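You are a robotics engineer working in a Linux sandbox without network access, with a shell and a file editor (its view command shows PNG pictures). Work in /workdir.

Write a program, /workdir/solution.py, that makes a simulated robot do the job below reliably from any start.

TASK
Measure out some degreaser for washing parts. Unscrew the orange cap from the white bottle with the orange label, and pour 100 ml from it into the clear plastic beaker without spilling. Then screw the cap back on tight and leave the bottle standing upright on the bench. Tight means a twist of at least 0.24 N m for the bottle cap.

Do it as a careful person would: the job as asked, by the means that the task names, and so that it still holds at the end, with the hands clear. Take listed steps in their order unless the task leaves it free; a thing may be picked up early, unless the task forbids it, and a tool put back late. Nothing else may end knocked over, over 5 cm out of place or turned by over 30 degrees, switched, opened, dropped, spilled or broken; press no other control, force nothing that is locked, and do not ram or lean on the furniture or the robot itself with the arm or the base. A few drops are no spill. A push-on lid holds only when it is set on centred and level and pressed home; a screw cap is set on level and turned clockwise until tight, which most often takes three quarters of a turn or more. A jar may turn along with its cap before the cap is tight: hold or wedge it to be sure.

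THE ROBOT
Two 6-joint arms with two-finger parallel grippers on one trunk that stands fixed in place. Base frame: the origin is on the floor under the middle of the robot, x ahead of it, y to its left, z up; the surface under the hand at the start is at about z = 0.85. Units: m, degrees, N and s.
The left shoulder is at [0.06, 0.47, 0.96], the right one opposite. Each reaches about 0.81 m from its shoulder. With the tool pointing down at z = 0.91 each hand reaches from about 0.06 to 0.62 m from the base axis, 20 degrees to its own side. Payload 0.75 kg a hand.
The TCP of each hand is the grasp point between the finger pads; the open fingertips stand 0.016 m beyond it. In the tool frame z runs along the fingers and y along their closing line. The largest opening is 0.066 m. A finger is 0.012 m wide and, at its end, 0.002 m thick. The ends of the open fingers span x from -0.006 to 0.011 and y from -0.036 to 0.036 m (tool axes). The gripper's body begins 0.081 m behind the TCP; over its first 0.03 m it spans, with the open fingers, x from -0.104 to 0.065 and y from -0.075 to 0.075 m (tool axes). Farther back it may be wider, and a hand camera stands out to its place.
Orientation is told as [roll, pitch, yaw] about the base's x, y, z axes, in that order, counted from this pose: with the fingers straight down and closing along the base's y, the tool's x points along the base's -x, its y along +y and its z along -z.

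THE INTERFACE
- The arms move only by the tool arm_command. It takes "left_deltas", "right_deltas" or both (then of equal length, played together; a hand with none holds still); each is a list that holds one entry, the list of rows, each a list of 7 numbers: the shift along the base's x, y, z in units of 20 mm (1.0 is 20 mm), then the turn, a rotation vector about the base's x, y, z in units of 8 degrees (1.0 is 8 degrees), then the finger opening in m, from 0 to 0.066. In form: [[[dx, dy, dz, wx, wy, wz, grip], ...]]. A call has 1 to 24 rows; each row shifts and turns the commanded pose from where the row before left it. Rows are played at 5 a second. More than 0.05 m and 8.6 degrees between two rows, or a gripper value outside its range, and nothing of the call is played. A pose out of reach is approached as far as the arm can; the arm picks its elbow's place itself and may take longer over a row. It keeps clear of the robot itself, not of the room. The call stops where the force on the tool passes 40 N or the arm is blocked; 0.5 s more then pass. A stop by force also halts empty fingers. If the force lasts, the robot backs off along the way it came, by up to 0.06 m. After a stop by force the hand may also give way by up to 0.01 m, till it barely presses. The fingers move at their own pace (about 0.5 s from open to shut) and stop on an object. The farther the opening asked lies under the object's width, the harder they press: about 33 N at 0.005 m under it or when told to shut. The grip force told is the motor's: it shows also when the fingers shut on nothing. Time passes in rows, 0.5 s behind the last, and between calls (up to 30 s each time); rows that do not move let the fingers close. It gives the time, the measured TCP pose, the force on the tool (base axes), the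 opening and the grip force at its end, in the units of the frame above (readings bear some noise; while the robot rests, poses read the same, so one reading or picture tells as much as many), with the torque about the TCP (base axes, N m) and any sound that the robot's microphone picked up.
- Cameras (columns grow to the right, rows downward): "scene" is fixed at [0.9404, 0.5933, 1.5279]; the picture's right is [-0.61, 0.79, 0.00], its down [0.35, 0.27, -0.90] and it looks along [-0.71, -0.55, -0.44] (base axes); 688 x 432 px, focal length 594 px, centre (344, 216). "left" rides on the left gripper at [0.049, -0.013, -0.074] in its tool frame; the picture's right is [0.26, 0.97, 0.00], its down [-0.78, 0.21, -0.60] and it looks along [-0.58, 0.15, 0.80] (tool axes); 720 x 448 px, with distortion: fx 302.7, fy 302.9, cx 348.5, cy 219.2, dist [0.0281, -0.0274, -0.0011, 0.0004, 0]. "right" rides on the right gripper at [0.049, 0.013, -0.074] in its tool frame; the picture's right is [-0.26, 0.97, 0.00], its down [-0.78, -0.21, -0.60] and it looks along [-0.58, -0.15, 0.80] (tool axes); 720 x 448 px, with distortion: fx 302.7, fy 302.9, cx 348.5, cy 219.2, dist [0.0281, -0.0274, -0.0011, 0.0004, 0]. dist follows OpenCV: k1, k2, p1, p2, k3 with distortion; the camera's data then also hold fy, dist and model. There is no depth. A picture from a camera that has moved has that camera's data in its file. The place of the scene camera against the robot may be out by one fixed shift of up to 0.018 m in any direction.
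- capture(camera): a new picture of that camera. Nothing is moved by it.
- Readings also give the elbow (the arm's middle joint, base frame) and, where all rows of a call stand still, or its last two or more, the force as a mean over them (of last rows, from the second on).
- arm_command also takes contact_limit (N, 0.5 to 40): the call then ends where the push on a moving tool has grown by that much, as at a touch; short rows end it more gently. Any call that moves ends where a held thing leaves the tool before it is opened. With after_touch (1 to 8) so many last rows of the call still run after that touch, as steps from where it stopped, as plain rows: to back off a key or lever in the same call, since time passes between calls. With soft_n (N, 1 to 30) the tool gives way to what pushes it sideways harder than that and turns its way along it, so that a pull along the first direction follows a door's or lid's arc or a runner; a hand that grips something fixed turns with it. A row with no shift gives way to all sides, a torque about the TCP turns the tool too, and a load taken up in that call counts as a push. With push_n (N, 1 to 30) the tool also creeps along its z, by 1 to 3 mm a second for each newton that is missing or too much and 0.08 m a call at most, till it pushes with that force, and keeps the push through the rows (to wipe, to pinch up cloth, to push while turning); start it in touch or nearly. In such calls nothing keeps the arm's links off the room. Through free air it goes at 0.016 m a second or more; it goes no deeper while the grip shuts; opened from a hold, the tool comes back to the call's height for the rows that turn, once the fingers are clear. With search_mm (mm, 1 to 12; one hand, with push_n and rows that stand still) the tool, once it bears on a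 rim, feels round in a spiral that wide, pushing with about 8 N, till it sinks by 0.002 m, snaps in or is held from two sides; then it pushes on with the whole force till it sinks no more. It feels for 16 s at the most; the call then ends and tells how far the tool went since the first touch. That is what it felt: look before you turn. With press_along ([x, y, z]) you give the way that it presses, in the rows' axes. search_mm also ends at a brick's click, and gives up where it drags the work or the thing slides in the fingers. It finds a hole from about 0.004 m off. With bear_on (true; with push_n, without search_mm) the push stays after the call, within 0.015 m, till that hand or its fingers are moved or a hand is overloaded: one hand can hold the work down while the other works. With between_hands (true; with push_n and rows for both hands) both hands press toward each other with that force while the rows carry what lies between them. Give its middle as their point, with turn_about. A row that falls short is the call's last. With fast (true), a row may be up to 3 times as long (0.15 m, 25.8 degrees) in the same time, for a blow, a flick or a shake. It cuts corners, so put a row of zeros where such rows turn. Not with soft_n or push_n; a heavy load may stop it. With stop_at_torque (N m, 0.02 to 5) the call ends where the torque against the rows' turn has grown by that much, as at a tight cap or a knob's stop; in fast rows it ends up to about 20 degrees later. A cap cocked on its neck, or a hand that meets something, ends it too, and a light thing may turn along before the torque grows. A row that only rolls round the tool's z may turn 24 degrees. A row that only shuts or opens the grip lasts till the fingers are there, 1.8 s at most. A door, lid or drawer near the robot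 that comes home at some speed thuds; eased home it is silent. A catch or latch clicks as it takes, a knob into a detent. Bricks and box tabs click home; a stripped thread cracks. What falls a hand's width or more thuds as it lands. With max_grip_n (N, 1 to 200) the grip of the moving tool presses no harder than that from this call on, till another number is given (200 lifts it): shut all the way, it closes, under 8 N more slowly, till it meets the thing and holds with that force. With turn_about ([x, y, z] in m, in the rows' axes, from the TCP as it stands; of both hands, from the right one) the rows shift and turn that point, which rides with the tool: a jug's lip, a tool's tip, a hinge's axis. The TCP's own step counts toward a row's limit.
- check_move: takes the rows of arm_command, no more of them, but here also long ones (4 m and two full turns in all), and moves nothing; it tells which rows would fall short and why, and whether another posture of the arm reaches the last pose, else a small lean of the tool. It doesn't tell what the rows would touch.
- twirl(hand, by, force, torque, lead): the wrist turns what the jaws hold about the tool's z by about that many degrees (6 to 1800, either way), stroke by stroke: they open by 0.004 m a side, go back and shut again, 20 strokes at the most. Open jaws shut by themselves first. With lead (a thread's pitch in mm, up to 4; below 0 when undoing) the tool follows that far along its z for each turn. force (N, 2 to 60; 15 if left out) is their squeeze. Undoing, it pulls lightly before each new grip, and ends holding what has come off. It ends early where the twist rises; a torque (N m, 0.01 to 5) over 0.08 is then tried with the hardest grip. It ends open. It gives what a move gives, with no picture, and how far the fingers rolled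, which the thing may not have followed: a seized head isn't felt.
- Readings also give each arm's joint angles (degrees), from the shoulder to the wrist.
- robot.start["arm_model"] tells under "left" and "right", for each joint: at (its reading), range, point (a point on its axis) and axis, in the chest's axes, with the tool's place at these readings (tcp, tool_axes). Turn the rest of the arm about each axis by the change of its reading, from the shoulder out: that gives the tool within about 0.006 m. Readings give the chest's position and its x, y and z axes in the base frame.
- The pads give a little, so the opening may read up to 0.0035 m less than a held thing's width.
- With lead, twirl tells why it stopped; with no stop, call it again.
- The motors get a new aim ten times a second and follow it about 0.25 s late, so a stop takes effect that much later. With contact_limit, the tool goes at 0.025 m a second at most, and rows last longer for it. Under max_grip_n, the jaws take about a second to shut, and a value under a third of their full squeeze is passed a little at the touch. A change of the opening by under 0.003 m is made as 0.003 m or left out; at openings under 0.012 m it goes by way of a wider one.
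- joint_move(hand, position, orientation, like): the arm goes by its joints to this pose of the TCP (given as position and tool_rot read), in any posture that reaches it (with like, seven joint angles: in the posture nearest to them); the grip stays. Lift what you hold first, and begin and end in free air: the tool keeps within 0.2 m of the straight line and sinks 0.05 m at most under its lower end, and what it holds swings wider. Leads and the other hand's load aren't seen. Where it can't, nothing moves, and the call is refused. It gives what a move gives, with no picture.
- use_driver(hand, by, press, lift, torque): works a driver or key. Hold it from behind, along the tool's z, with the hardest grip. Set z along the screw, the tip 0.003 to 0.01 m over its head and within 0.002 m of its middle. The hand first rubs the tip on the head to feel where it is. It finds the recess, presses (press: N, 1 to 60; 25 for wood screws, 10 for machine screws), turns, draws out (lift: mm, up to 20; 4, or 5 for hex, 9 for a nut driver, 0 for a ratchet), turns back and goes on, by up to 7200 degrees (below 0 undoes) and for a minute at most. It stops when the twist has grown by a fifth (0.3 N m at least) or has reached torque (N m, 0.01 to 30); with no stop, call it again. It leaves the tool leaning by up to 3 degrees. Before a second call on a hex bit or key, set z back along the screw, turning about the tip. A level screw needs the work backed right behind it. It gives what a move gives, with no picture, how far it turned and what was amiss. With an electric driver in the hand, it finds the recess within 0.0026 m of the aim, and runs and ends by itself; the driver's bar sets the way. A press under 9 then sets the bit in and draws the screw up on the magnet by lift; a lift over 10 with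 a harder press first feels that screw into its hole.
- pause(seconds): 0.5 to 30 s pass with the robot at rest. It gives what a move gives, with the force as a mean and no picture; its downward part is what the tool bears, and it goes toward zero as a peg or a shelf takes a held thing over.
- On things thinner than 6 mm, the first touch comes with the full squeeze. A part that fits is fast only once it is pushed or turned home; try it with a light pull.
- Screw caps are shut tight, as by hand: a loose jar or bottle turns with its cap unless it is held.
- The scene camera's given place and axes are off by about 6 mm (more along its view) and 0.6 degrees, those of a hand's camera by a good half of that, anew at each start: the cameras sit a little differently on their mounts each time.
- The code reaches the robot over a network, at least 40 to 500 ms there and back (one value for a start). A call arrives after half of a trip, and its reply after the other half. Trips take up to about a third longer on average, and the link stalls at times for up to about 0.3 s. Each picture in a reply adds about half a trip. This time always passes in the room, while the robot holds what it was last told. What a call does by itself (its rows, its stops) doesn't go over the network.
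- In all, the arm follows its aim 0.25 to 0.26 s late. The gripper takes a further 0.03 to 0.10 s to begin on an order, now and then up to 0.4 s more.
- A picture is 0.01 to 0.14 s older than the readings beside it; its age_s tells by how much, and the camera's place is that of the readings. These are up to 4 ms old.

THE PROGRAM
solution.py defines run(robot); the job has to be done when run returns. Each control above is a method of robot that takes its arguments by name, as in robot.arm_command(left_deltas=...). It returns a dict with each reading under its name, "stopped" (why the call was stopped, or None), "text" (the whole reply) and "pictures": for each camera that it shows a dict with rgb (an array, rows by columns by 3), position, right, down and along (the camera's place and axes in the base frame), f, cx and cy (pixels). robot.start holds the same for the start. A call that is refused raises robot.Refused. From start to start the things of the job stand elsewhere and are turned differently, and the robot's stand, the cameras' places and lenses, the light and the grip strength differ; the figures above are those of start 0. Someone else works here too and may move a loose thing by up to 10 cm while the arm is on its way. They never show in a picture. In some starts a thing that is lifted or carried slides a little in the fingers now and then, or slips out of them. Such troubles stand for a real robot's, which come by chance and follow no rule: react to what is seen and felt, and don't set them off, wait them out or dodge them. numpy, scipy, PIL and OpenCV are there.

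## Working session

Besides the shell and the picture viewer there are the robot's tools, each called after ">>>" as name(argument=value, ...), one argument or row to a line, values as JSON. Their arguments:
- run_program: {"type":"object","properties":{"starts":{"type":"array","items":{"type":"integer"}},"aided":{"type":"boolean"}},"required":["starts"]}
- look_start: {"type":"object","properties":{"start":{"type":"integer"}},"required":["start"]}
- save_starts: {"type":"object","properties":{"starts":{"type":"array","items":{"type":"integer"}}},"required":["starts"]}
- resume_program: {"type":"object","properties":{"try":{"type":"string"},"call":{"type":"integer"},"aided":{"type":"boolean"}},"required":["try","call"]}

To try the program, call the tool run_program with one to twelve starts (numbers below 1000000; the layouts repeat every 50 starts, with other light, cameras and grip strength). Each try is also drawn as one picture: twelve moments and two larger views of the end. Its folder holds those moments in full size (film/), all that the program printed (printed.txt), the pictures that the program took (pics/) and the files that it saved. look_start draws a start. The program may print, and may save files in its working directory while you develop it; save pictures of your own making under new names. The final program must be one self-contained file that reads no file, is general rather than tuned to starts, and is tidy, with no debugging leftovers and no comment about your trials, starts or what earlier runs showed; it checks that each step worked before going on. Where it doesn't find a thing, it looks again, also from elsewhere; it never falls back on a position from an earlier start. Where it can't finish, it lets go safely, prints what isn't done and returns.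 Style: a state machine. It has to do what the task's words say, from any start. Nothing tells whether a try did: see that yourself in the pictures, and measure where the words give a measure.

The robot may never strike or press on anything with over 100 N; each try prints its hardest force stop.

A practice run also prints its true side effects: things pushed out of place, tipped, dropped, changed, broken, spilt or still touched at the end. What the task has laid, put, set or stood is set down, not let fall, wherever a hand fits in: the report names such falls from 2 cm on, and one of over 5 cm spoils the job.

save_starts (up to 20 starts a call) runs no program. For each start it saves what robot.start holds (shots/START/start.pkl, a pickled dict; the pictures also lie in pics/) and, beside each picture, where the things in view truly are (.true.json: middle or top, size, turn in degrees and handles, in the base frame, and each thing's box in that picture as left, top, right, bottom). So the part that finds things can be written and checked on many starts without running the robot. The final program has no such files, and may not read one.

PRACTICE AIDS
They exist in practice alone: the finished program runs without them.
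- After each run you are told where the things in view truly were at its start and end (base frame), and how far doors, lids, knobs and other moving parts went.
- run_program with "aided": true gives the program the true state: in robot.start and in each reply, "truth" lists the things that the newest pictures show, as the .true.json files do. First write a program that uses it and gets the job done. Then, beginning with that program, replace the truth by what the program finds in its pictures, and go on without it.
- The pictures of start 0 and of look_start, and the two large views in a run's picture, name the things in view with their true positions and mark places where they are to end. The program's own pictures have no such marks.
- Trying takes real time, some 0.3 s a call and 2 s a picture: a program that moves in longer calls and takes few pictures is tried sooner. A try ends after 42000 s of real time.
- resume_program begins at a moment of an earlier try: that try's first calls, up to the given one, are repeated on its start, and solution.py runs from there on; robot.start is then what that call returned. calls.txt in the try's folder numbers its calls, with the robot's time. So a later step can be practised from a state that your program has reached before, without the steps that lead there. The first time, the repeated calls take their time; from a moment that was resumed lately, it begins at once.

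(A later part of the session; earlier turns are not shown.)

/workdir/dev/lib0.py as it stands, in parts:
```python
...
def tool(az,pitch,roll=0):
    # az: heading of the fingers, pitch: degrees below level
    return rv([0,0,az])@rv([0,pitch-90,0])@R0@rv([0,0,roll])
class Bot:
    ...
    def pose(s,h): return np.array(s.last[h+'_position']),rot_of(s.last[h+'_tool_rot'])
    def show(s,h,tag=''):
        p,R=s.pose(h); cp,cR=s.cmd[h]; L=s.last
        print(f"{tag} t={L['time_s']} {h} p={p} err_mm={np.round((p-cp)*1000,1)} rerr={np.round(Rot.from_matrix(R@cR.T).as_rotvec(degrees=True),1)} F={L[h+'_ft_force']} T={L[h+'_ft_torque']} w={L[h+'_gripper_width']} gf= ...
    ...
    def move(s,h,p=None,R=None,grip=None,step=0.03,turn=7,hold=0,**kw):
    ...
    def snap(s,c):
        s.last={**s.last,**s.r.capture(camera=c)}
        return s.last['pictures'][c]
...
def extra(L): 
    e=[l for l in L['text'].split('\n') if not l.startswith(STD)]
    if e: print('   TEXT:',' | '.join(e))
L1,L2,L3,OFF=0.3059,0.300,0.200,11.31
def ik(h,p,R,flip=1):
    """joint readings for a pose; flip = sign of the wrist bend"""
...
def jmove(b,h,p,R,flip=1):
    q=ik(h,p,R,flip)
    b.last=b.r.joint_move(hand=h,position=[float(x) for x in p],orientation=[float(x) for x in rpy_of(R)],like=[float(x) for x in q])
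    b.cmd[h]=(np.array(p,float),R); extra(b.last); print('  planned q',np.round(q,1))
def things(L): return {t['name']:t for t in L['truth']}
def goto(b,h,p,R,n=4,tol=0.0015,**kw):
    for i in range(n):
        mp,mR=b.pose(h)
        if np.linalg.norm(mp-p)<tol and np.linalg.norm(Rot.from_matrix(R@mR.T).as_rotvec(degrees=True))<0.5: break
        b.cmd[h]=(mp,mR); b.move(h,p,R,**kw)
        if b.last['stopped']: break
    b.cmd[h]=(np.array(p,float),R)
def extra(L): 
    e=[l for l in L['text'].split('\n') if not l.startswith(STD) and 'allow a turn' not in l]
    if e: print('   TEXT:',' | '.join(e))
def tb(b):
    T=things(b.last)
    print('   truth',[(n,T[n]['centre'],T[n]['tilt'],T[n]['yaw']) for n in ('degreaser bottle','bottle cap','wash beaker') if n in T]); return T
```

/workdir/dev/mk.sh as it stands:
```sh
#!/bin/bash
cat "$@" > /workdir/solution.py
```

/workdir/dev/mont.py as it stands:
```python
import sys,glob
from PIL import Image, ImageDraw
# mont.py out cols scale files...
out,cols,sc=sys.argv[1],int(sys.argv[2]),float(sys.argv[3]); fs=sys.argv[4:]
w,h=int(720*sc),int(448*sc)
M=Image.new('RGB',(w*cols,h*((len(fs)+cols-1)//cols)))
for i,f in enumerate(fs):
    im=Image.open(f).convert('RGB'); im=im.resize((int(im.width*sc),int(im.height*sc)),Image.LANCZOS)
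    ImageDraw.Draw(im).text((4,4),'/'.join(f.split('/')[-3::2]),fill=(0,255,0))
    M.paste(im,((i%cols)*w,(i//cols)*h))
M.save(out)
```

```bash
cd /workdir && d=$(ls -d runs/* | tail -1); head -8 $d/printed.txt | cut -c1-200;  python3 dev/mont.py dev/v.png 2 1 $(ls $d/pics/*.png | tail -5 | sed 2d); tail -3 $d/calls.txt
```

```text
W t=30.3 right p=[0.3788 0.1391 0.9839] err_mm=[-1.2 -0.9  8.9] rerr=[ 0.8 -0.3 -0. ] F=[-2.0, -3.7, -1.4] T=[-0.38, 0.13, 0.09] w=0.0637 gf=33.1 q=[62.4, 39.3, 0.0, 83.6, 0.1, -30.7, 0.0] stop=None
   truth [('degreaser bottle', [0.386, 0.137, 0.975], 4, -103.0), ('bottle cap', [0.383, 0.132, 1.065], 4, -103.0), ('wash beaker', [0.499, -0.142, 0.895], 0, -118.0)]
dn t=31.8 right p=[0.3797 0.1393 0.9801] err_mm=[-0.3 -0.7 15.1] rerr=[ 1.3 -0.5 -0.1] F=[0.1, -2.1, 1.8] T=[-0.42, 0.16, 0.04] w=0.0637 gf=33.0 q=[62.3, 40.0, 0.0, 83.6, 0.2, -31.9, 0.0] stop=None
dn t=32.9 right p=[0.3799 0.1395 0.9706] err_mm=[-0.1 -0.5 15.6] rerr=[ 1.3 -0.5 -0.1] F=[-0.8, -1.6, 2.3] T=[-0.41, 0.21, 0.03] w=0.0637 gf=32.8 q=[62.3, 41.1, 0.0, 83.6, 0.1, -33.1, 0.0] stop=None
dn t=34.0 right p=[0.3801 0.1392 0.9615] err_mm=[ 0.1 -0.8 16.5] rerr=[ 1.5 -0.6 -0.1] F=[1.0, 1.8, 3.0] T=[-0.44, 0.18, 0.09] w=0.0637 gf=32.9 q=[62.3, 42.2, 0.0, 83.7, 0.2, -34.4, -0.1] stop=None
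dn t=35.1 right p=[0.3801 0.1392 0.9547] err_mm=[ 0.1 -0.8 19.7] rerr=[ 1.8 -0.8 -0.2] F=[-0.1, 0.7, 3.6] T=[-0.5, 0.23, 0.04] w=0.0637 gf=32.6 q=[62.3, 43.1, 0.0, 83.8, 0.2, -35.7, 0.0] stop=None
dn t=36.3 right p=[0.3802 0.1392 0.9546] err_mm=[ 0.2 -0.8 29.6] rerr=[ 2.7 -1.2 -0.2] F=[-5.3, -10.8, 8.9] T=[-0.57, 0.22, 0.11] w=0.0637 gf=32.6 q=[62.3, 43.5, 0.0, 83.8, 0.2, -37.2, 0.0] stop=None
dn t=37.5 right p=[0.3804 0.1393 0.9544] err_mm=[ 0.4 -0.7 39.4] rerr=[ 3.7 -1.7 -0.1] F=[-4.7, -9.1, 10.8] T=[-0.43, 0.26, 0.01] w=0.0637 gf=32.9 q=[62.3, 44.1, 0.0, 83.7, 0.2, -38.7, 0.0] stop=None
47 46.0 s capture
48 46.4 s capture
49 46.7 s capture
```

View /workdir/dev/v.png

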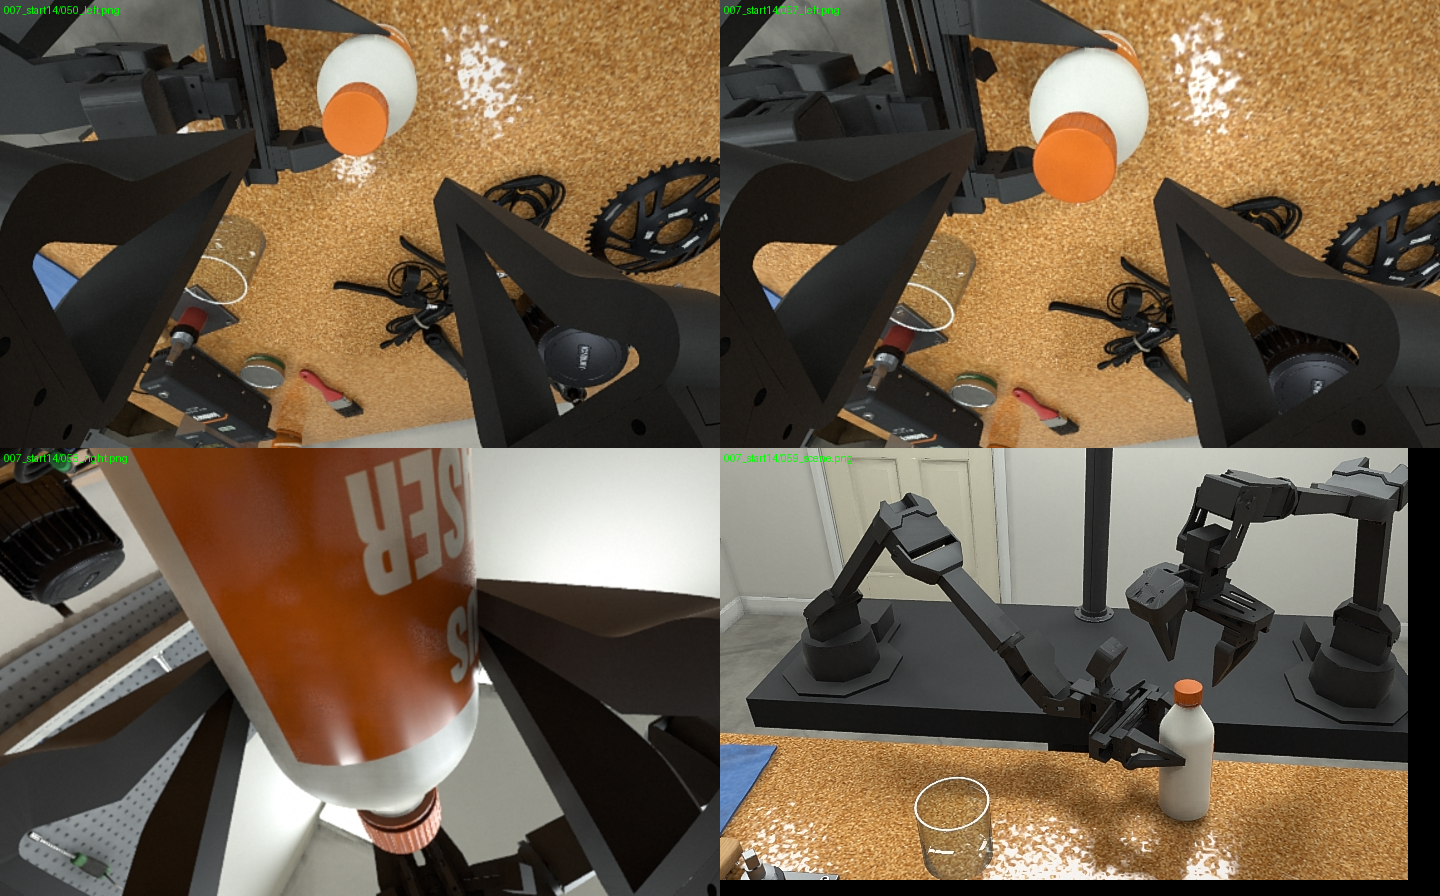

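```bash
cd /workdir && cat > dev/e1.py <<'E'
def run(robot):
    b=Bot(robot)
    pl,RL=b.pose('left')
    off=pl+RL@[-0.004,0.003,0.037]-np.array([0.385,0.131,1.043]); print('off',off)
    p,R=b.cmd['right']
    b.move('right',p+[0,0,0.035],step=0.01); b.show('right','up')
    b.move('right',grip=0.066,hold=2); b.show('right','open')
    b.move('right',grip=0.0,hold=3); b.show('right','shut')
    b.snap('scene'); T=tb(b)
    C=np.array(T['bottle cap']['centre'])+off
    goto(b,'left',C+[0,0,0.035],RL); b.show('left','above'); extra(b.last)
    b.snap('left')
    goto(b,'left',C+[0,0,0.008],RL,step=0.01); b.show('left','at'); extra(b.last)
    b.snap('left'); b.snap('right')
    b.move('left',grip=0.0,hold=3); b.show('left','shut');b.show('right','shut')
    b.snap('left'); b.snap('right'); tb(b)
    for i in range(3):
        b.last=robot.twirl(hand='left',by=-360,force=40,lead=-3); b.show('left','twirl'); extra(b.last)
        b.snap('left'); b.snap('right'); tb(b)
        if b.last['left_grip_force']>5: break
    b.snap('scene')
E
dev/mk.sh dev/lib0.py dev/e1.py
```

```text
(no output)
```

>>> resume_program(
  try="007_start14",
  call=46,
  aided=true,
)

```text
start 14: the program ran to its end; ended at 112 s after 18 calls; force stops 0; side effects: degreaser is still touched; degreaser/cap is still touched; picture: runs/008_start14/film.png
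truly, at the start (base frame, m): degreaser bottle middle [0.461, 0.126, 0.944], turned -108.0 degrees; wash beaker middle [0.499, -0.142, 0.895], turned -118.0 degrees; bottle cap middle [0.461, 0.126, 1.033], turned -108.0 degrees; yellow harness brake connector middle [0.599, 0.189, 0.865], turned -60.0 degrees; blue-ringed harness throttle connector middle [0.609, 0.203, 0.868], turned -80.0 degrees; green harness display connector middle [0.62, 0.201, 0.876], turned -59.0 degrees; yellow-ringed harness brake connector middle [0.607, 0.228, 0.864], turned -121.0 degrees; wiring harness middle [0.595, 0.239, 0.857], turned 163.0 degrees; harness branch middle [0.629, 0.249, 0.869]; harness branch middle [0.632, 0.244, 0.865]; harness branch middle [0.633, 0.247, 0.858]; harness cable middle [0.64, 0.219, 0.859]
truly, at the end (base frame, m): degreaser bottle middle [0.39, 0.14, 0.944], turned -104.0 degrees; wash beaker middle [0.499, -0.142, 0.895], turned -118.0 degrees; bottle cap middle [0.392, 0.14, 1.035], turned 32.0 degrees; yellow harness brake connector middle [0.599, 0.189, 0.865], turned -60.0 degrees; blue-ringed harness throttle connector middle [0.609, 0.203, 0.868], turned -80.0 degrees; green harness display connector middle [0.62, 0.201, 0.876], turned -59.0 degrees; yellow-ringed harness brake connector middle [0.607, 0.228, 0.864], turned -121.0 degrees; wiring harness middle [0.595, 0.239, 0.857], turned 163.0 degrees; harness branch middle [0.629, 0.249, 0.869]; harness main connector middle [0.644, 0.188, 0.856], turned 56.0 degrees; harness cable middle [0.64, 0.219, 0.859]; harness branch middle [0.632, 0.244, 0.865]; harness branch middle [0.633, 0.247, 0.858]; harness branch middle [0.639, 0.24, 0.859]; right brake handle middle [0.663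, 0.106, 0.862], turned to -0.0 degrees (shut 0.0, open 22.0); brake lever lead middle [0.699, 0.058, 0.855]
truly, parts that move: right brake handle turns from 0 (shut) to 22 (open) degrees: -0 at the start, -0 to -0 on the way, -0 at the end; left brake handle turns from 0 (shut) to 22 (open) degrees: -0 at the start, -0 to -0 on the way, -0 at the end; right barrel adjuster turns from 0 (shut) to 1800 (open) degrees: 0 at the start, 0 to 0 on the way, 0 at the end
off [ 0.0027 -0.0003 -0.007 ]
up t=47.3 right p=[0.3808 0.14   0.9529] err_mm=[  0.    0.5 -36.2] rerr=[-2.7  1.3  0.1] F=[6.2, 13.1, -7.3] T=[0.35, -0.19, -0.02] w=0.0637 gf=32.4 q=[62.3, 43.2, 0.0, 83.4, 0.2, -34.7, -0.1] stop=None
open t=49.5 right p=[0.3808 0.14   0.953 ] err_mm=[  0.    0.5 -36.1] rerr=[-2.8  1.3  0.1] F=[-2.0, -2.7, -0.1] T=[0.14, 0.0, -0.05] w=0.066 gf=0.0 q=[62.3, 43.1, 0.0, 83.4, 0.1, -34.6, -0.1] stop=None
shut t=51.1 right p=[0.3807 0.1401 0.953 ] err_mm=[ -0.1   0.6 -36.1] rerr=[-2.8  1.2  0.2] F=[-2.1, -2.1, 0.0] T=[0.14, 0.03, -0.06] w=0.0637 gf=32.8 q=[62.3, 43.1, 0.0, 83.4, 0.1, -34.6, -0.1] stop=None
   truth [('degreaser bottle', [0.389, 0.14, 0.944], 0, -104.0), ('bottle cap', [0.389, 0.14, 1.034], 0, -104.0), ('wash beaker', [0.499, -0.142, 0.895], 0, -118.0)]
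above t=53.5 left p=[0.3913 0.1401 1.0614] err_mm=[-0.4  0.4 -0.6] rerr=[ 0.1  0.1 -0. ] F=[-0.4, 0.0, -6.3] T=[-0.14, -0.33, 0.04] w=0.066 gf=0.1 q=[44.9, 22.9, 0.0, 57.9, -0.2, 99.3, -0.3] stop=None
at t=56.1 left p=[0.3918 0.1399 1.0347] err_mm=[ 0.1  0.2 -0.3] rerr=[-0.2 -0.1 -0. ] F=[16.5, -18.6, 7.0] T=[0.29, 0.22, 0.04] w=0.066 gf=0.0 q=[44.9, 22.0, 0.0, 64.4, -0.1, 93.3, -0.3] stop=None
shut t=58.6 left p=[0.3914 0.1398 1.0348] err_mm=[-0.3  0.1 -0.2] rerr=[-0.3  0.  -0. ] F=[13.2, -14.7, 4.6] T=[0.33, 0.15, 0.04] w=0.0323 gf=33.0 q=[44.9, 22.0, 0.0, 64.5, 0.0, 93.3, -0.3] stop=None
shut t=58.6 right p=[0.3806 0.1403 0.9531] err_mm=[ -0.2   0.8 -36. ] rerr=[-2.9  1.2  0.2] F=[-1.5, -2.0, 0.3] T=[0.08, 0.03, -0.1] w=0.0637 gf=33.1 q=[62.3, 43.2, 0.0, 83.3, 0.1, -34.6, -0.2] stop=None
   truth [('degreaser bottle', [0.388, 0.141, 0.944], 0, -104.0), ('bottle cap', [0.389, 0.141, 1.034], 0, -104.0), ('wash beaker', [0.499, -0.142, 0.895], 0, -118.0)]
twirl t=110.4 left p=[0.3926 0.1422 1.0354] err_mm=[0.9 2.5 0.4] rerr=[ -2.    1.8 167.3] F=[1.9, -1.9, -0.6] T=[0.04, -0.13, -0.04] w=0.0323 gf=33.2 q=[44.4, 20.6, 0.0, 66.4, 0.3, 91.3, 166.5] stop=the arm has no room for the strokes
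   TEXT: fingers rolled: -128.0 | strokes: 6 | stopped: the arm has no room for the strokes
   truth [('degreaser bottle', [0.39, 0.14, 0.944], 1, -104.0), ('bottle cap', [0.392, 0.14, 1.035], 1, 32.0), ('wash beaker', [0.499, -0.142, 0.895], 0, -118.0)]
```

```bash
cd /workdir && d=$(ls -d runs/* | tail -1); python3 dev/mont.py dev/v.png 2 1 $(ls $d/pics/*.png | tail -5 | head -4); tail -8 $d/calls.txt
cat > dev/e1.py <<'E'
def roll(b,h,deg,dz=0,step=20,**kw):
    p,R=b.pose(h); n=math.ceil(abs(deg)/step)
    w=R[:,2]*deg/n/8; d=R[:,2]*dz/n/0.02
    b.last=b.r.arm_command(**{h+'_deltas':[[[*map(float,d),*map(float,w),b.grip[h]]]*n]},**kw); extra(b.last)
    b.cmd[h]=b.pose(h)
def run(robot):
    b=Bot(robot)
    for k in range(2):
        b.move('left',grip=0.05,hold=1)
        roll(b,'left',b.last['left_joint angles'][6]+160); b.show('left','back')
        b.move('left',grip=0.0,hold=3); b.show('left','shut')
        for i in range(4):
            roll(b,'left',-80,-0.0007); b.show('left','roll')
            b.snap('right'); tb(b)
            p,R=b.pose('left')
            if k or i>1:
                b.move('left',p+[0,0,0.008],step=0.004); b.show('left','pull');b.snap('right'); T=tb(b)
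                if T['bottle cap']['centre'][2]-T['degreaser bottle']['centre'][2]>0.096: 
                    b.snap('left'); return
                b.move('left',p,step=0.004)
E
dev/mk.sh dev/lib0.py dev/e1.py
```

```text
57 56.8 s capture
58 58.6 s arm_command
59 58.9 s capture
60 59.2 s capture
61 110.4 s twirl
62 110.7 s capture
63 111.1 s capture
64 111.4 s capture
```

View /workdir/dev/v.png

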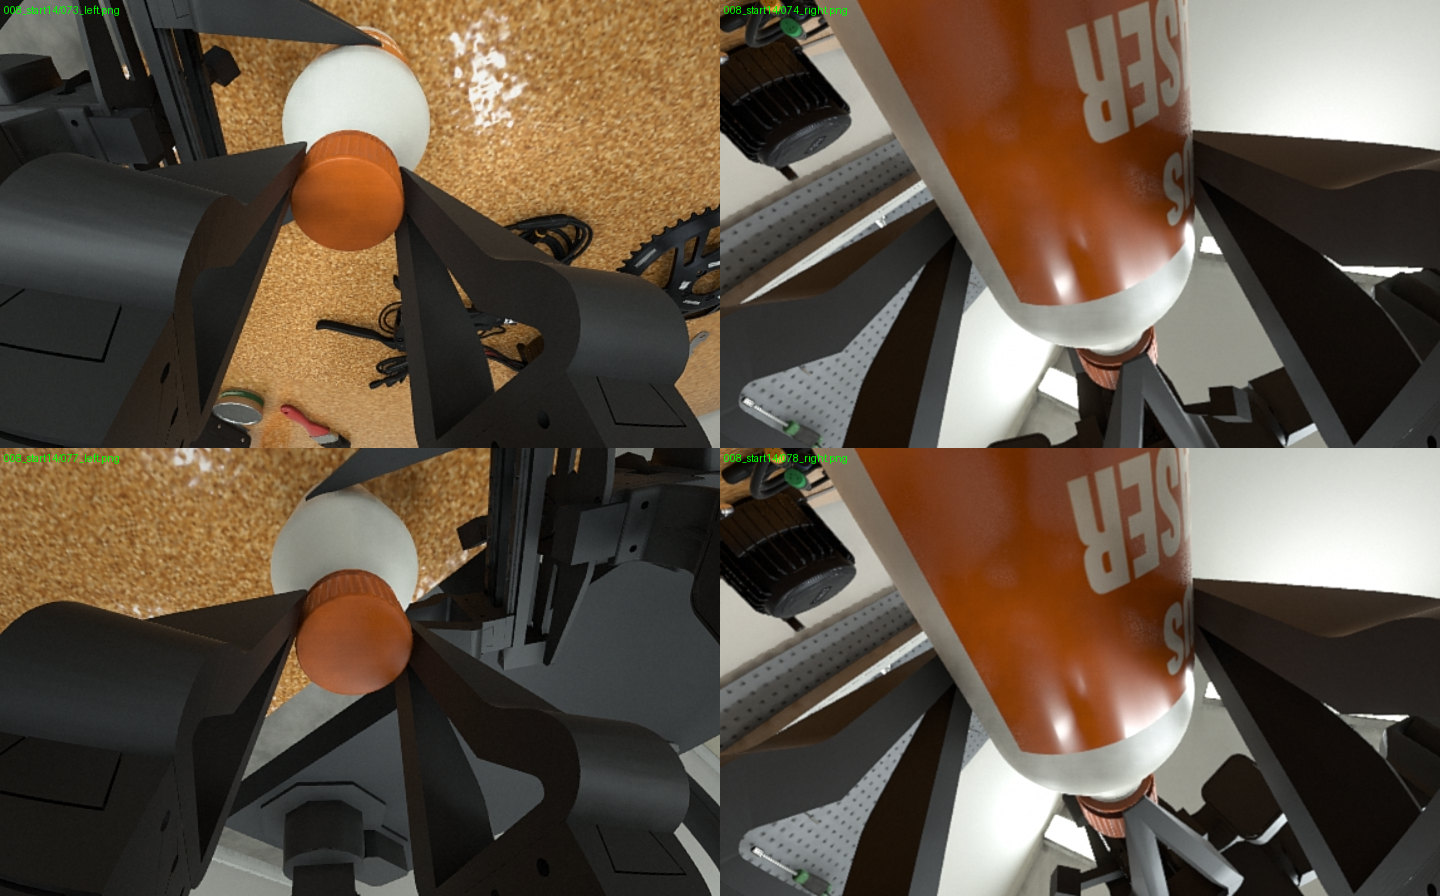

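>>> resume_program(
  try="008_start14",
  call=61,
  aided=true,
)

```text
start 14: the program ran to its end; ended at 125 s after 12 calls; force stops 0; side effects: degreaser is still touched; degreaser/cap is still touched; picture: runs/009_start14/film.png
truly, at the start (base frame, m): degreaser bottle middle [0.461, 0.126, 0.944], turned -108.0 degrees; wash beaker middle [0.499, -0.142, 0.895], turned -118.0 degrees; bottle cap middle [0.461, 0.126, 1.033], turned -108.0 degrees; yellow harness brake connector middle [0.599, 0.189, 0.865], turned -60.0 degrees; blue-ringed harness throttle connector middle [0.609, 0.203, 0.868], turned -80.0 degrees; green harness display connector middle [0.62, 0.201, 0.876], turned -59.0 degrees; yellow-ringed harness brake connector middle [0.607, 0.228, 0.864], turned -121.0 degrees; wiring harness middle [0.595, 0.239, 0.857], turned 163.0 degrees; harness branch middle [0.629, 0.249, 0.869]; harness branch middle [0.632, 0.244, 0.865]; harness branch middle [0.633, 0.247, 0.858]; harness cable middle [0.64, 0.219, 0.859]
truly, at the end (base frame, m): degreaser bottle middle [0.391, 0.139, 0.946], turned -104.0 degrees; wash beaker middle [0.499, -0.142, 0.895], turned -118.0 degrees; bottle cap middle [0.384, 0.141, 1.057], turned -86.0 degrees; yellow harness brake connector middle [0.599, 0.189, 0.865], turned -60.0 degrees; blue-ringed harness throttle connector middle [0.609, 0.203, 0.868], turned -80.0 degrees; green harness display connector middle [0.62, 0.201, 0.876], turned -59.0 degrees; harness main connector middle [0.644, 0.188, 0.856], turned 56.0 degrees; harness cable middle [0.64, 0.219, 0.859]; harness branch middle [0.632, 0.244, 0.865]; right brake handle middle [0.663, 0.106, 0.862],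 turned to -0.0 degrees (shut 0.0, open 22.0); brake lever lead middle [0.699, 0.058, 0.855]; left brake handle middle [0.683, -0.012, 0.862], turned to -0.0 degrees (shut 0.0, open 22.0); right brake lever middle [0.725, 0.13, 0.865], turned -90.0 degrees; right brake plug middle [0.718, 0.134, 0.854], turned -17.0 degrees; right barrel adjuster middle [0.728, 0.178, 0.865], turned to 0.0 degrees (shut 0.0, open 1800.0); brake lever lead middle [0.743, 0.122, 0.855]
truly, parts that move: right brake handle turns from 0 (shut) to 22 (open) degrees: -0 at the start, -0 to -0 on the way, -0 at the end; left brake handle turns from 0 (shut) to 22 (open) degrees: -0 at the start, -0 to -0 on the way, -0 at the end; right barrel adjuster turns from 0 (shut) to 1800 (open) degrees: 0 at the start, 0 to 0 on the way, 0 at the end
back t=115.7 left p=[0.3933 0.1405 1.0306] err_mm=[0. 0. 0.] rerr=[0. 0. 0.] F=[16.0, -16.4, 6.7] T=[0.26, 0.22, 0.02] w=0.0502 gf=0.1 q=[45.1, 21.7, 0.0, 65.8, -1.1, 91.7, -159.0] stop=None
shut t=117.5 left p=[0.3927 0.14   1.0303] err_mm=[-0.6 -0.5 -0.3] rerr=[-0.1  0.  -0.6] F=[14.2, -15.1, 5.4] T=[0.45, 0.14, 0.0] w=0.0304 gf=33.0 q=[45.2, 21.6, 0.0, 65.9, -1.0, 91.6, -159.6] stop=None
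roll t=119.2 left p=[0.3898 0.141  1.0348] err_mm=[0. 0. 0.] rerr=[0. 0. 0.] F=[-14.9, 14.8, -17.0] T=[-0.48, -0.52, -0.13] w=0.0307 gf=33.2 q=[46.2, 21.8, 0.0, 64.7, -3.0, 93.6, -79.2] stop=None
   truth [('degreaser bottle', [0.386, 0.143, 0.947], 2, -103.0), ('bottle cap', [0.388, 0.143, 1.039], 2, 114.0), ('wash beaker', [0.499, -0.142, 0.895], 0, -118.0)]
roll t=121.2 left p=[0.3904 0.1422 1.0431] err_mm=[0. 0. 0.] rerr=[0. 0. 0.] F=[-13.0, 12.7, -10.9] T=[-0.31, -0.23, -0.04] w=0.0307 gf=32.9 q=[46.6, 22.7, 0.0, 61.8, -4.3, 96.7, 0.8] stop=None
   truth [('degreaser bottle', [0.386, 0.142, 0.946], 1, -103.0), ('bottle cap', [0.387, 0.144, 1.047], 1, -166.0), ('wash beaker', [0.499, -0.142, 0.895], 0, -118.0)]
roll t=123.1 left p=[0.3854 0.1392 1.0452] err_mm=[0. 0. 0.] rerr=[0. 0. 0.] F=[-12.2, 5.6, -4.3] T=[0.21, 0.13, -0.08] w=0.0307 gf=33.1 q=[47.4, 23.2, 0.0, 60.6, -4.6, 98.3, 80.8] stop=None
   truth [('degreaser bottle', [0.391, 0.139, 0.946], 5, -104.0), ('bottle cap', [0.382, 0.139, 1.05], 2, -87.0), ('wash beaker', [0.499, -0.142, 0.895], 0, -118.0)]
pull t=124.5 left p=[0.3876 0.1404 1.0526] err_mm=[ 2.2  1.2 -0.6] rerr=[ 0.3 -0.6  1. ] F=[-16.0, 14.7, -11.0] T=[-0.21, -0.24, -0.08] w=0.0307 gf=32.9 q=[47.3, 23.5, 0.0, 58.8, -5.1, 99.7, 81.6] stop=None
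   truth [('degreaser bottle', [0.391, 0.139, 0.946], 5, -104.0), ('bottle cap', [0.384, 0.141, 1.057], 2, -86.0), ('wash beaker', [0.499, -0.142, 0.895], 0, -118.0)]
```

```bash
cd /workdir && d=$(ls -d runs/* | tail -1); head -8 $d/printed.txt | cut -c1-200;  python3 dev/mont.py dev/v.png 2 1 $(ls $d/pics/*.png | tail -2); tail -3 $d/calls.txt
```

```text
back t=115.7 left p=[0.3933 0.1405 1.0306] err_mm=[0. 0. 0.] rerr=[0. 0. 0.] F=[16.0, -16.4, 6.7] T=[0.26, 0.22, 0.02] w=0.0502 gf=0.1 q=[45.1, 21.7, 0.0, 65.8, -1.1, 91.7, -159.0] stop=None
shut t=117.5 left p=[0.3927 0.14   1.0303] err_mm=[-0.6 -0.5 -0.3] rerr=[-0.1  0.  -0.6] F=[14.2, -15.1, 5.4] T=[0.45, 0.14, 0.0] w=0.0304 gf=33.0 q=[45.2, 21.6, 0.0, 65.9, -1.0, 91.6, -159.6] stop=No
roll t=119.2 left p=[0.3898 0.141  1.0348] err_mm=[0. 0. 0.] rerr=[0. 0. 0.] F=[-14.9, 14.8, -17.0] T=[-0.48, -0.52, -0.13] w=0.0307 gf=33.2 q=[46.2, 21.8, 0.0, 64.7, -3.0, 93.6, -79.2] stop=None
   truth [('degreaser bottle', [0.386, 0.143, 0.947], 2, -103.0), ('bottle cap', [0.388, 0.143, 1.039], 2, 114.0), ('wash beaker', [0.499, -0.142, 0.895], 0, -118.0)]
roll t=121.2 left p=[0.3904 0.1422 1.0431] err_mm=[0. 0. 0.] rerr=[0. 0. 0.] F=[-13.0, 12.7, -10.9] T=[-0.31, -0.23, -0.04] w=0.0307 gf=32.9 q=[46.6, 22.7, 0.0, 61.8, -4.3, 96.7, 0.8] stop=None
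   truth [('degreaser bottle', [0.386, 0.142, 0.946], 1, -103.0), ('bottle cap', [0.387, 0.144, 1.047], 1, -166.0), ('wash beaker', [0.499, -0.142, 0.895], 0, -118.0)]
roll t=123.1 left p=[0.3854 0.1392 1.0452] err_mm=[0. 0. 0.] rerr=[0. 0. 0.] F=[-12.2, 5.6, -4.3] T=[0.21, 0.13, -0.08] w=0.0307 gf=33.1 q=[47.4, 23.2, 0.0, 60.6, -4.6, 98.3, 80.8] stop=None
   truth [('degreaser bottle', [0.391, 0.139, 0.946], 5, -104.0), ('bottle cap', [0.382, 0.139, 1.05], 2, -87.0), ('wash beaker', [0.499, -0.142, 0.895], 0, -118.0)]
71 124.5 s arm_command
72 124.7 s capture
73 125.1 s capture
```

```bash
cd /workdir
cat > dev/e1.py <<'E'
def unit(a): return np.array([math.cos(math.radians(a)),math.sin(math.radians(a)),0])
def run(robot):
    b=Bot(robot)
    p,R=b.pose('left')
    b.move('left',p+[0,0,0.04]); b.snap('left'); b.snap('right'); T=tb(b)
    K=np.array(T['wash beaker']['centre'])
    b.move('left',p+[-0.03,0.12,0.06]); b.show('left','away'); extra(b.last)
    pr,Rr=b.pose('right')
    top=np.array(T['degreaser bottle']['centre'])+[0,0,.094]
    m=np.array([-0.085,0,0.005])
    az=math.degrees(math.atan2(K[1]+.47,K[0]-.06))-12; d=unit(az+90)
    def pose(th,h,back=0.015):
        R=tool(az,0,-th)
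        lip=m+[0,-0.014,0]
        return np.array([K[0],K[1],0.94+h])-back*d-R@lip,R
    goto(b,'right',pr+[0,0,0.11],tool(62,0),step=0.01,n=2); b.show('right','lift'); extra(b.last)
    p,R=pose(0,0.21,0.08)
    goto(b,'right',p,R,step=0.012,turn=3,n=2); b.show('right','over'); extra(b.last)
    b.snap('scene'); tb(b)
    azl=math.degrees(math.atan2(K[1]-.47,K[0]-.06))
    RL=tool(azl,28); cam=np.array([K[0],K[1],0.925])-0.2*unit(azl)
    pl=cam-RL@[0.049,-0.013,-0.074]
    print(ik('left',pl,RL,1))
    jmove(b,'left',pl+[0,0,.12],RL,1 if abs(ik('left',pl,RL,1)[4])<90 else -1); b.show('left','view0')
    goto(b,'left',pl,RL,n=2); b.show('left','view'); extra(b.last)
    b.snap('left'); 
    for th,h,back in((20,.13,.04),(35,.08,.025),(45,.06,.02),(50,.055,.015)):
        goto(b,'right',*pose(th,h,back),step=0.01,turn=3,n=2); b.show('right',f'tilt{th}'); extra(b.last)
    b.snap('left'); b.snap('right'); b.snap('scene'); tb(b); print(b.last['truth'][:3])
E
dev/mk.sh dev/lib0.py dev/e1.py
```

```text
(no output)
```

>>> resume_program(
  try="009_start14",
  call=71,
  aided=true,
)

```text
start 14: the program crashed; ended at 143 s after 11 calls; force stops 0; side effects: degreaser is still touched; degreaser/cap is still touched; picture: runs/010_start14/film.png
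truly, at the start (base frame, m): degreaser bottle middle [0.461, 0.126, 0.944], turned -108.0 degrees; wash beaker middle [0.499, -0.142, 0.895], turned -118.0 degrees; bottle cap middle [0.461, 0.126, 1.033], turned -108.0 degrees; yellow harness brake connector middle [0.599, 0.189, 0.865], turned -60.0 degrees; blue-ringed harness throttle connector middle [0.609, 0.203, 0.868], turned -80.0 degrees; green harness display connector middle [0.62, 0.201, 0.876], turned -59.0 degrees; yellow-ringed harness brake connector middle [0.607, 0.228, 0.864], turned -121.0 degrees; wiring harness middle [0.595, 0.239, 0.857], turned 163.0 degrees; harness branch middle [0.629, 0.249, 0.869]; harness branch middle [0.632, 0.244, 0.865]; harness branch middle [0.633, 0.247, 0.858]; harness cable middle [0.64, 0.219, 0.859]
truly, at the end (base frame, m): degreaser bottle middle [0.526, -0.216, 1.071], turned -142.0 degrees; wash beaker middle [0.499, -0.142, 0.895], turned -118.0 degrees; bottle cap middle [0.359, 0.258, 1.112], turned -86.0 degrees; lock ring middle [0.6, -0.33, 0.9], turned -90.0 degrees; nail brush middle [0.57, -0.42, 0.867], turned -5.0 degrees; left brake handle middle [0.683, -0.012, 0.862], turned to -0.0 degrees (shut 0.0, open 22.0); brake lever lead middle [0.699, 0.058, 0.855]; bike battery middle [0.815, -0.46, 0.895], turned -90.0 degrees; right brake handle middle [0.663, 0.106, 0.862], turned to -0.0 degrees (shut 0.0, open 22.0); motor power plug middle [0.834, -0.054, 0.856], turned -165.0 degrees; microfibre cloth middle [0.43, -0.562, 0.853], its own corners [[0.32, -0.467, 0.854], [0.335, -0.669, 0.853], [0.539, -0.657, 0.855], [0.526, -0.452, 0.856]], 100% lying open; wrapped motor power lead middle [0.787, 0.027, 0.86]; motor signal plug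 middle [0.834, -0.024, 0.855], turned -153.0 degrees; motor signal cable middle [0.795, 0.048, 0.858]; speed sensor plug middle [0.839, -0.011, 0.853], turned -139.0 degrees; speed sensor lead middle [0.794, 0.054, 0.86]
truly, parts that move: right brake handle turns from 0 (shut) to 22 (open) degrees: -0 at the start, -0 to -0 on the way, -0 at the end; left brake handle turns from 0 (shut) to 22 (open) degrees: -0 at the start, -0 to -0 on the way, -0 at the end; right barrel adjuster turns from 0 (shut) to 1800 (open) degrees: 0 at the start, 0 to 0 on the way, 0 at the end
   truth [('degreaser bottle', [0.391, 0.139, 0.946], 5, -104.0), ('bottle cap', [0.387, 0.142, 1.098], 2, -86.0), ('wash beaker', [0.499, -0.142, 0.895], 0, -118.0)]
away t=128.1 left p=[0.3638 0.2576 1.1083] err_mm=[ 6.2 -2.6 -4.3] rerr=[0.6 1.  0.5] F=[13.5, -11.5, 9.2] T=[0.16, 0.29, 0.07] w=0.0307 gf=32.4 q=[37.8, 4.6, 0.0, 75.3, -5.3, 102.5, 72.1] stop=None
lift t=132.6 right p=[0.3838 0.1426 1.0649] err_mm=[0.4 3.4 0.4] rerr=[-0.1  0.3  0.4] F=[-0.3, 2.1, -13.4] T=[0.37, -0.11, -0.05] w=0.0637 gf=32.9 q=[62.0, 33.4, 0.0, 78.5, -0.8, -21.5, 0.9] stop=None
over t=141.9 right p=[ 0.5189 -0.2095  1.0825] err_mm=[-3.2 -5.5 17.5] rerr=[ 1.  -1.6 -0.7] F=[4.2, 0.5, 1.7] T=[-0.29, 0.36, 0.14] w=0.0637 gf=32.9 q=[32.8, 5.4, 0.0, 120.8, 13.9, -38.9, -11.0] stop=None
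   truth [('degreaser bottle', [0.526, -0.216, 1.071], 1, -142.0), ('bottle cap', [0.359, 0.258, 1.112], 2, -86.0), ('wash beaker', [0.499, -0.142, 0.895], 0, -118.0)]
[52.745692825669565, 31.757940557072175, 0, 89.58676780919832, np.float64(157.00831230806358), np.float64(3.622515902046473), np.float64(-157.8015773553526)]
Traceback (most recent call last):
  File "solution.py", line 97, in run
    jmove(b,'left',pl+[0,0,.12],RL,1 if abs(ik('left',pl,RL,1)[4])<90 else -1); b.show('left','view0')
    ~~~~~^^^^^^^^^^^^^^^^^^^^^^^^^^^^^^^^^^^^^^^^^^^^^^^^^^^^^^^^^^^^^^^^^^^^^
  File "solution.py", line 58, in jmove
    b.last=b.r.joint_move(hand=h,position=[float(x) for x in p],orientation=[float(x) for x in rpy_of(R)],like=[float(x) for x in q])
           ~~~~~~~~~~~~~~^^^^^^^^^^^^^^^^^^^^^^^^^^^^^^^^^^^^^^^^^^^^^^^^^^^^^^^^^^^^^^^^^^^^^^^^^^^^^^^^^^^^^^^^^^^^^^^^^^^^^^^^^^^^
Refused: it found no way there; nothing moved
```

```bash
cd /workdir && tail -3 runs/010_start14/calls.txt; cat > dev/e1.py <<'E'
def unit(a): return np.array([math.cos(math.radians(a)),math.sin(math.radians(a)),0])
K=np.array([0.499,-0.142,0.895])
m=np.array([-0.085,0,0.005])
az=math.degrees(math.atan2(K[1]+.47,K[0]-.06))-12; d=unit(az+90)
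def pose(th,h,back=0.015):
    R=tool(az,0,-th)
    lip=m+[0,-0.014,0]
    return np.array([K[0],K[1],0.94+h])-back*d-R@lip,R
def run(robot):
    b=Bot(robot)
    azl=math.degrees(math.atan2(K[1]-.47,K[0]-.06))
    RL=tool(azl,52); cam=np.array([K[0],K[1],1.02])-0.2*unit(azl)
    pl=cam-RL@[0.049,-0.013,-0.074]
    print(ik('left',pl,RL,1))
    goto(b,'left',pl,RL,n=2); b.show('left','view'); extra(b.last)
    b.snap('left'); 
    for th,h,back in((20,.13,.04),(35,.08,.025),(45,.06,.02),(50,.055,.015)):
        goto(b,'right',*pose(th,h,back),step=0.01,turn=3,n=2); b.show('right',f'tilt{th}'); extra(b.last)
    b.snap('left'); b.snap('right'); b.snap('scene'); tb(b); print(b.last['truth'][:3])
E
dev/mk.sh dev/lib0.py dev/e1.py
```

```text
79 140.6 s arm_command
80 141.9 s arm_command
81 142.1 s capture
```

>>> resume_program(
  try="010_start14",
  call=80,
  aided=true,
)

```text
start 14: the program ran to its end; ended at 160 s after 14 calls; force stops 1, the hardest at 40 N; side effects: degreaser tipped; degreaser is still touched; degreaser/cap is still touched; picture: runs/011_start14/film.png
truly, at the start (base frame, m): degreaser bottle middle [0.461, 0.126, 0.944], turned -108.0 degrees; wash beaker middle [0.499, -0.142, 0.895], turned -118.0 degrees; bottle cap middle [0.461, 0.126, 1.033], turned -108.0 degrees; yellow harness brake connector middle [0.599, 0.189, 0.865], turned -60.0 degrees; blue-ringed harness throttle connector middle [0.609, 0.203, 0.868], turned -80.0 degrees; green harness display connector middle [0.62, 0.201, 0.876], turned -59.0 degrees; yellow-ringed harness brake connector middle [0.607, 0.228, 0.864], turned -121.0 degrees; wiring harness middle [0.595, 0.239, 0.857], turned 163.0 degrees; harness branch middle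 [0.629, 0.249, 0.869]; harness branch middle [0.632, 0.244, 0.865]; harness branch middle [0.633, 0.247, 0.858]; harness cable middle [0.64, 0.219, 0.859]
truly, at the end (base frame, m): degreaser bottle middle [0.533, -0.214, 0.932], turned -149.0 degrees; wash beaker middle [0.509, -0.123, 0.895], turned -104.0 degrees; bottle cap middle [0.443, -0.034, 0.996], turned -170.0 degrees; lock ring middle [0.6, -0.33, 0.9], turned -90.0 degrees; nail brush middle [0.57, -0.42, 0.867], turned -5.0 degrees; left brake handle middle [0.683, -0.012, 0.862], turned to -0.0 degrees (shut 0.0, open 22.0); right brake handle middle [0.663, 0.106, 0.862], turned to -0.0 degrees (shut 0.0, open 22.0); left brake lever middle [0.702, 0.052, 0.865], turned -90.0 degrees; brake lever lead middle [0.699, 0.058, 0.855]; left brake plug middle [0.718, 0.076, 0.854], turned 26.0 degrees; right brake lever middle [0.725, 0.13, 0.865], turned -90.0 degrees; left barrel adjuster middle [0.752, 0.062, 0.865], turned to 0.0 degrees (shut 0.0, open 1800.0); motor power plug middle [0.834, -0.054, 0.856], turned -165.0 degrees; wrapped motor power lead middle [0.787, 0.027, 0.86]; cable band middle [0.785, 0.033, 0.863], turned -90.0 degrees; brake lever lead middle [0.743, 0.122, 0.855]
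truly, parts that move: right brake handle turns from 0 (shut) to 22 (open) degrees: -0 at the start, -0 to -0 on the way, -0 at the end; left brake handle turns from 0 (shut) to 22 (open) degrees: -0 at the start, -0 to -0 on the way, -0 at the end; left barrel adjuster turns from 0 (shut) to 1800 (open) degrees: 0 at the start, 0 to 0 on the way, 0 at the end
[52.89914224217189, 33.51375766633774, 0, 61.747949355016175, np.float64(1.2240057372440845), np.float64(46.75369847273018), np.float64(-1.9799808560311476)]
view t=146.4 left p=[ 0.4418 -0.0405  0.9916] err_mm=[-0.3 -0.2 -0.3] rerr=[-0.4  0.1 -0.7] F=[-12.4, 19.1, -3.2] T=[0.25, 0.29, -0.03] w=0.0307 gf=33.0 q=[52.7, 33.5, 0.0, 62.0, 2.3, 46.3, -3.3] stop=None
tilt20 t=150.5 right p=[ 0.5173 -0.1961  0.9853] err_mm=[-0.6 -1.2 -0. ] rerr=[ 0.2 -0.   0.2] F=[-4.0, -3.8, 1.6] T=[0.13, -0.18, 0.05] w=0.0637 gf=32.7 q=[34.5, 19.0, 0.0, 123.9, 11.8, -53.6, -27.0] stop=None
tilt35 t=153.7 right p=[ 0.5193 -0.1927  0.9834] err_mm=[-1.3  8.  41.1] rerr=[ 6.9 -2.7  1.2] F=[4.7, 2.3, -2.8] T=[0.24, -0.02, 0.11] w=0.0637 gf=32.5 q=[34.3, 22.8, 0.0, 123.2, 9.7, -61.7, -35.5] stop=stopped in row 3 (right hand): the force on the tool passed its limit at 40 N (the readings are from after the stop); the commanded pose is now the measured one
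   TEXT: stops so far: 1, the hardest at 40 N | stopped in row 3 (right hand): the force on the tool passed its limit at 40 N (the readings are from after the stop); the commanded pose is now the measured one
tilt45 t=156.9 right p=[ 0.5219 -0.2037  0.9425] err_mm=[-2.   4.1 12.5] rerr=[-0.6 -2.3  0.8] F=[-6.7, -2.1, 17.3] T=[-0.65, 0.28, 0.12] w=0.0637 gf=32.3 q=[32.6, 27.2, 0.0, 124.0, 7.8, -63.3, -50.2] stop=None
   TEXT: stops so far: 1, the hardest at 40 N
tilt50 t=159.2 right p=[ 0.522  -0.1997  0.9388] err_mm=[-2.3  9.   9.2] rerr=[ 0.2 -1.3  1.2] F=[-8.7, 7.3, 22.6] T=[-0.01, -0.47, 0.05] w=0.0637 gf=33.0 q=[32.9, 27.8, 0.0, 123.5, 7.8, -62.9, -54.2] stop=None
   TEXT: stops so far: 1, the hardest at 40 N
   truth [('degreaser bottle', [0.533, -0.214, 0.932], 51, -149.0), ('bottle cap', [0.443, -0.034, 0.996], 39, -170.0), ('wash beaker', [0.509, -0.123, 0.895], 0, -104.0)]
[{'name': 'degreaser bottle', 'centre': [0.533, -0.214, 0.932], 'size': [0.068, 0.068, 0.188], 'yaw': -149.0, 'tilt': 51, 'foot_top_z': [0.84, 1.024]}, {'name': 'wash beaker', 'centre': [0.509, -0.123, 0.895], 'size': [0.086, 0.086, 0.09], 'yaw': -104.0, 'tilt': 0, 'foot_top_z': [0.85, 0.94]}, {'name': 'bottle cap', 'centre': [0.443, -0.034, 0.996], 'size': [0.034, 0.034, 0.016], 'yaw': -170.0, 'tilt': 39, 'foot_top_z': [0.975, 1.016]}]
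```

```bash
cd /workdir && d=$(ls -d runs/* | tail -1); python3 dev/mont.py dev/v.png 2 1 $(ls runs/010*/pics/*left.png | tail -1) $(ls $d/pics/*.png | tail -3); tail -4 $d/calls.txt
```

```text
91 159.2 s arm_command
92 159.5 s capture
93 159.8 s capture
94 160.2 s capture
```

View /workdir/dev/v.png

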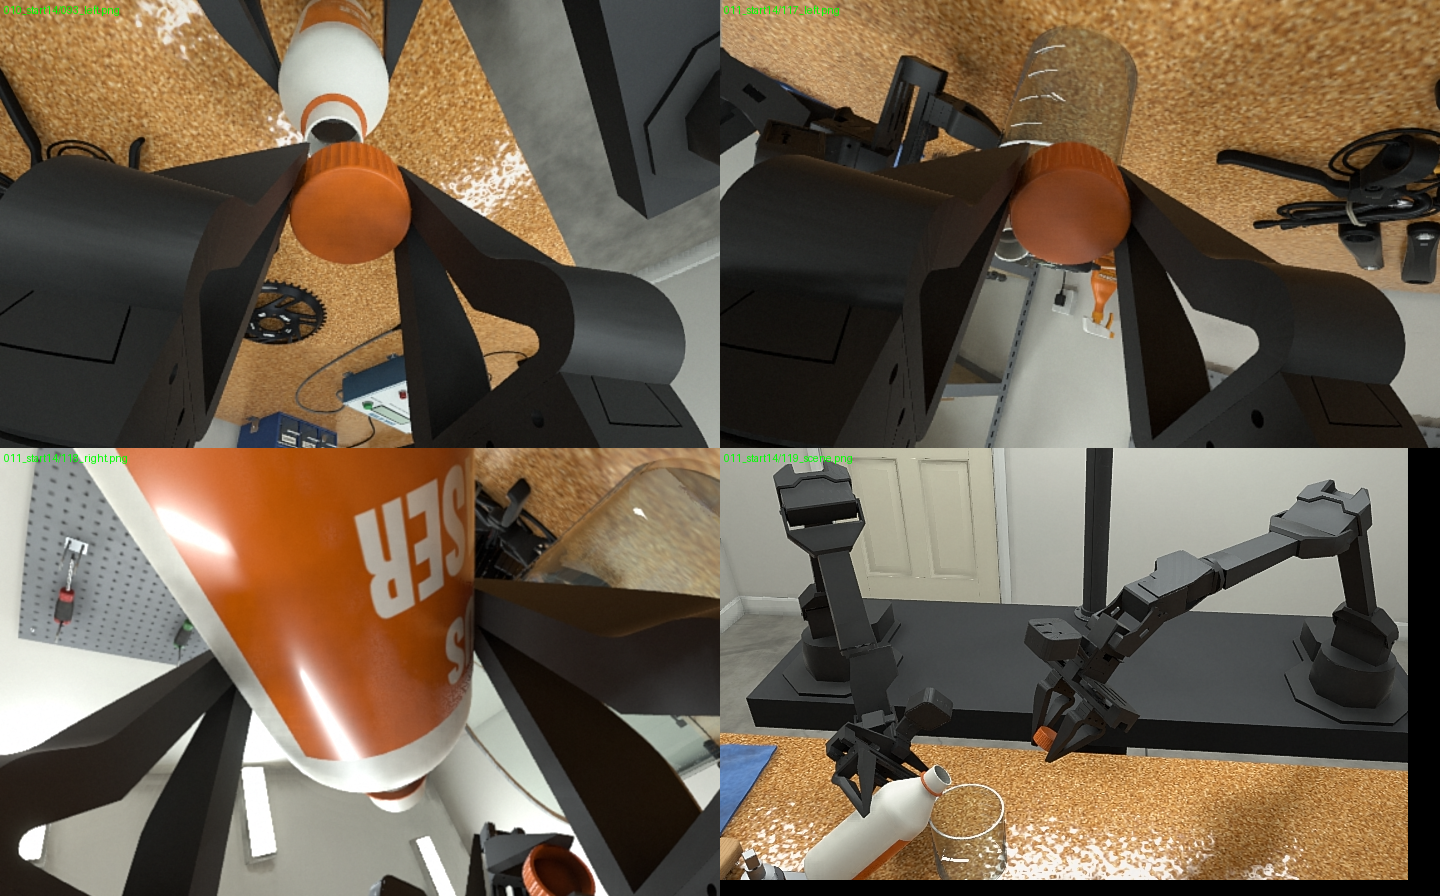

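```bash
cd /workdir && cat runs/011_start14/calls.txt | sed -n 81,84p; cat > dev/e1.py <<'E'
def unit(a): return np.array([math.cos(math.radians(a)),math.sin(math.radians(a)),0])
K=np.array([0.499,-0.142,0.895])
m=np.array([-0.085,0,0.005])
az=math.degrees(math.atan2(K[1]+.47,K[0]-.06))-12; d=unit(az+90)
def pose(th):
    h=np.interp(th,[0,20,35,45,55,65,75,90],[.21,.17,.125,.10,.075,.055,.042,.032]); back=np.interp(th,[0,20,35,45],[.08,.04,.02,.01])
    R=tool(az,0,-th)
    lip=m+[0,-0.014,0]
    return np.array([K[0],K[1],0.94+h])-back*d-R@lip,R
def run(robot):
    b=Bot(robot)
    for th in (20,35,45,50):
        goto(b,'right',*pose(th),step=0.01,turn=3,n=2); b.show('right',f'tilt{th}'); extra(b.last)
    b.snap('left'); b.snap('scene'); tb(b)
    for th in range(53,84,3):
        b.move('right',*pose(th),step=0.01,turn=1); b.show('right',f'tilt{th}'); extra(b.last)
        b.snap('left'); tb(b)
        print({k:v for k,v in things(b.last)['wash beaker'].items() if k not in('centre','size','box')})
    b.snap('right'); b.snap('scene')
E
dev/mk.sh dev/lib0.py dev/e1.py
```

```text
81 145.4 s arm_command
82 146.4 s arm_command
83 146.7 s capture
84 149.6 s arm_command
```

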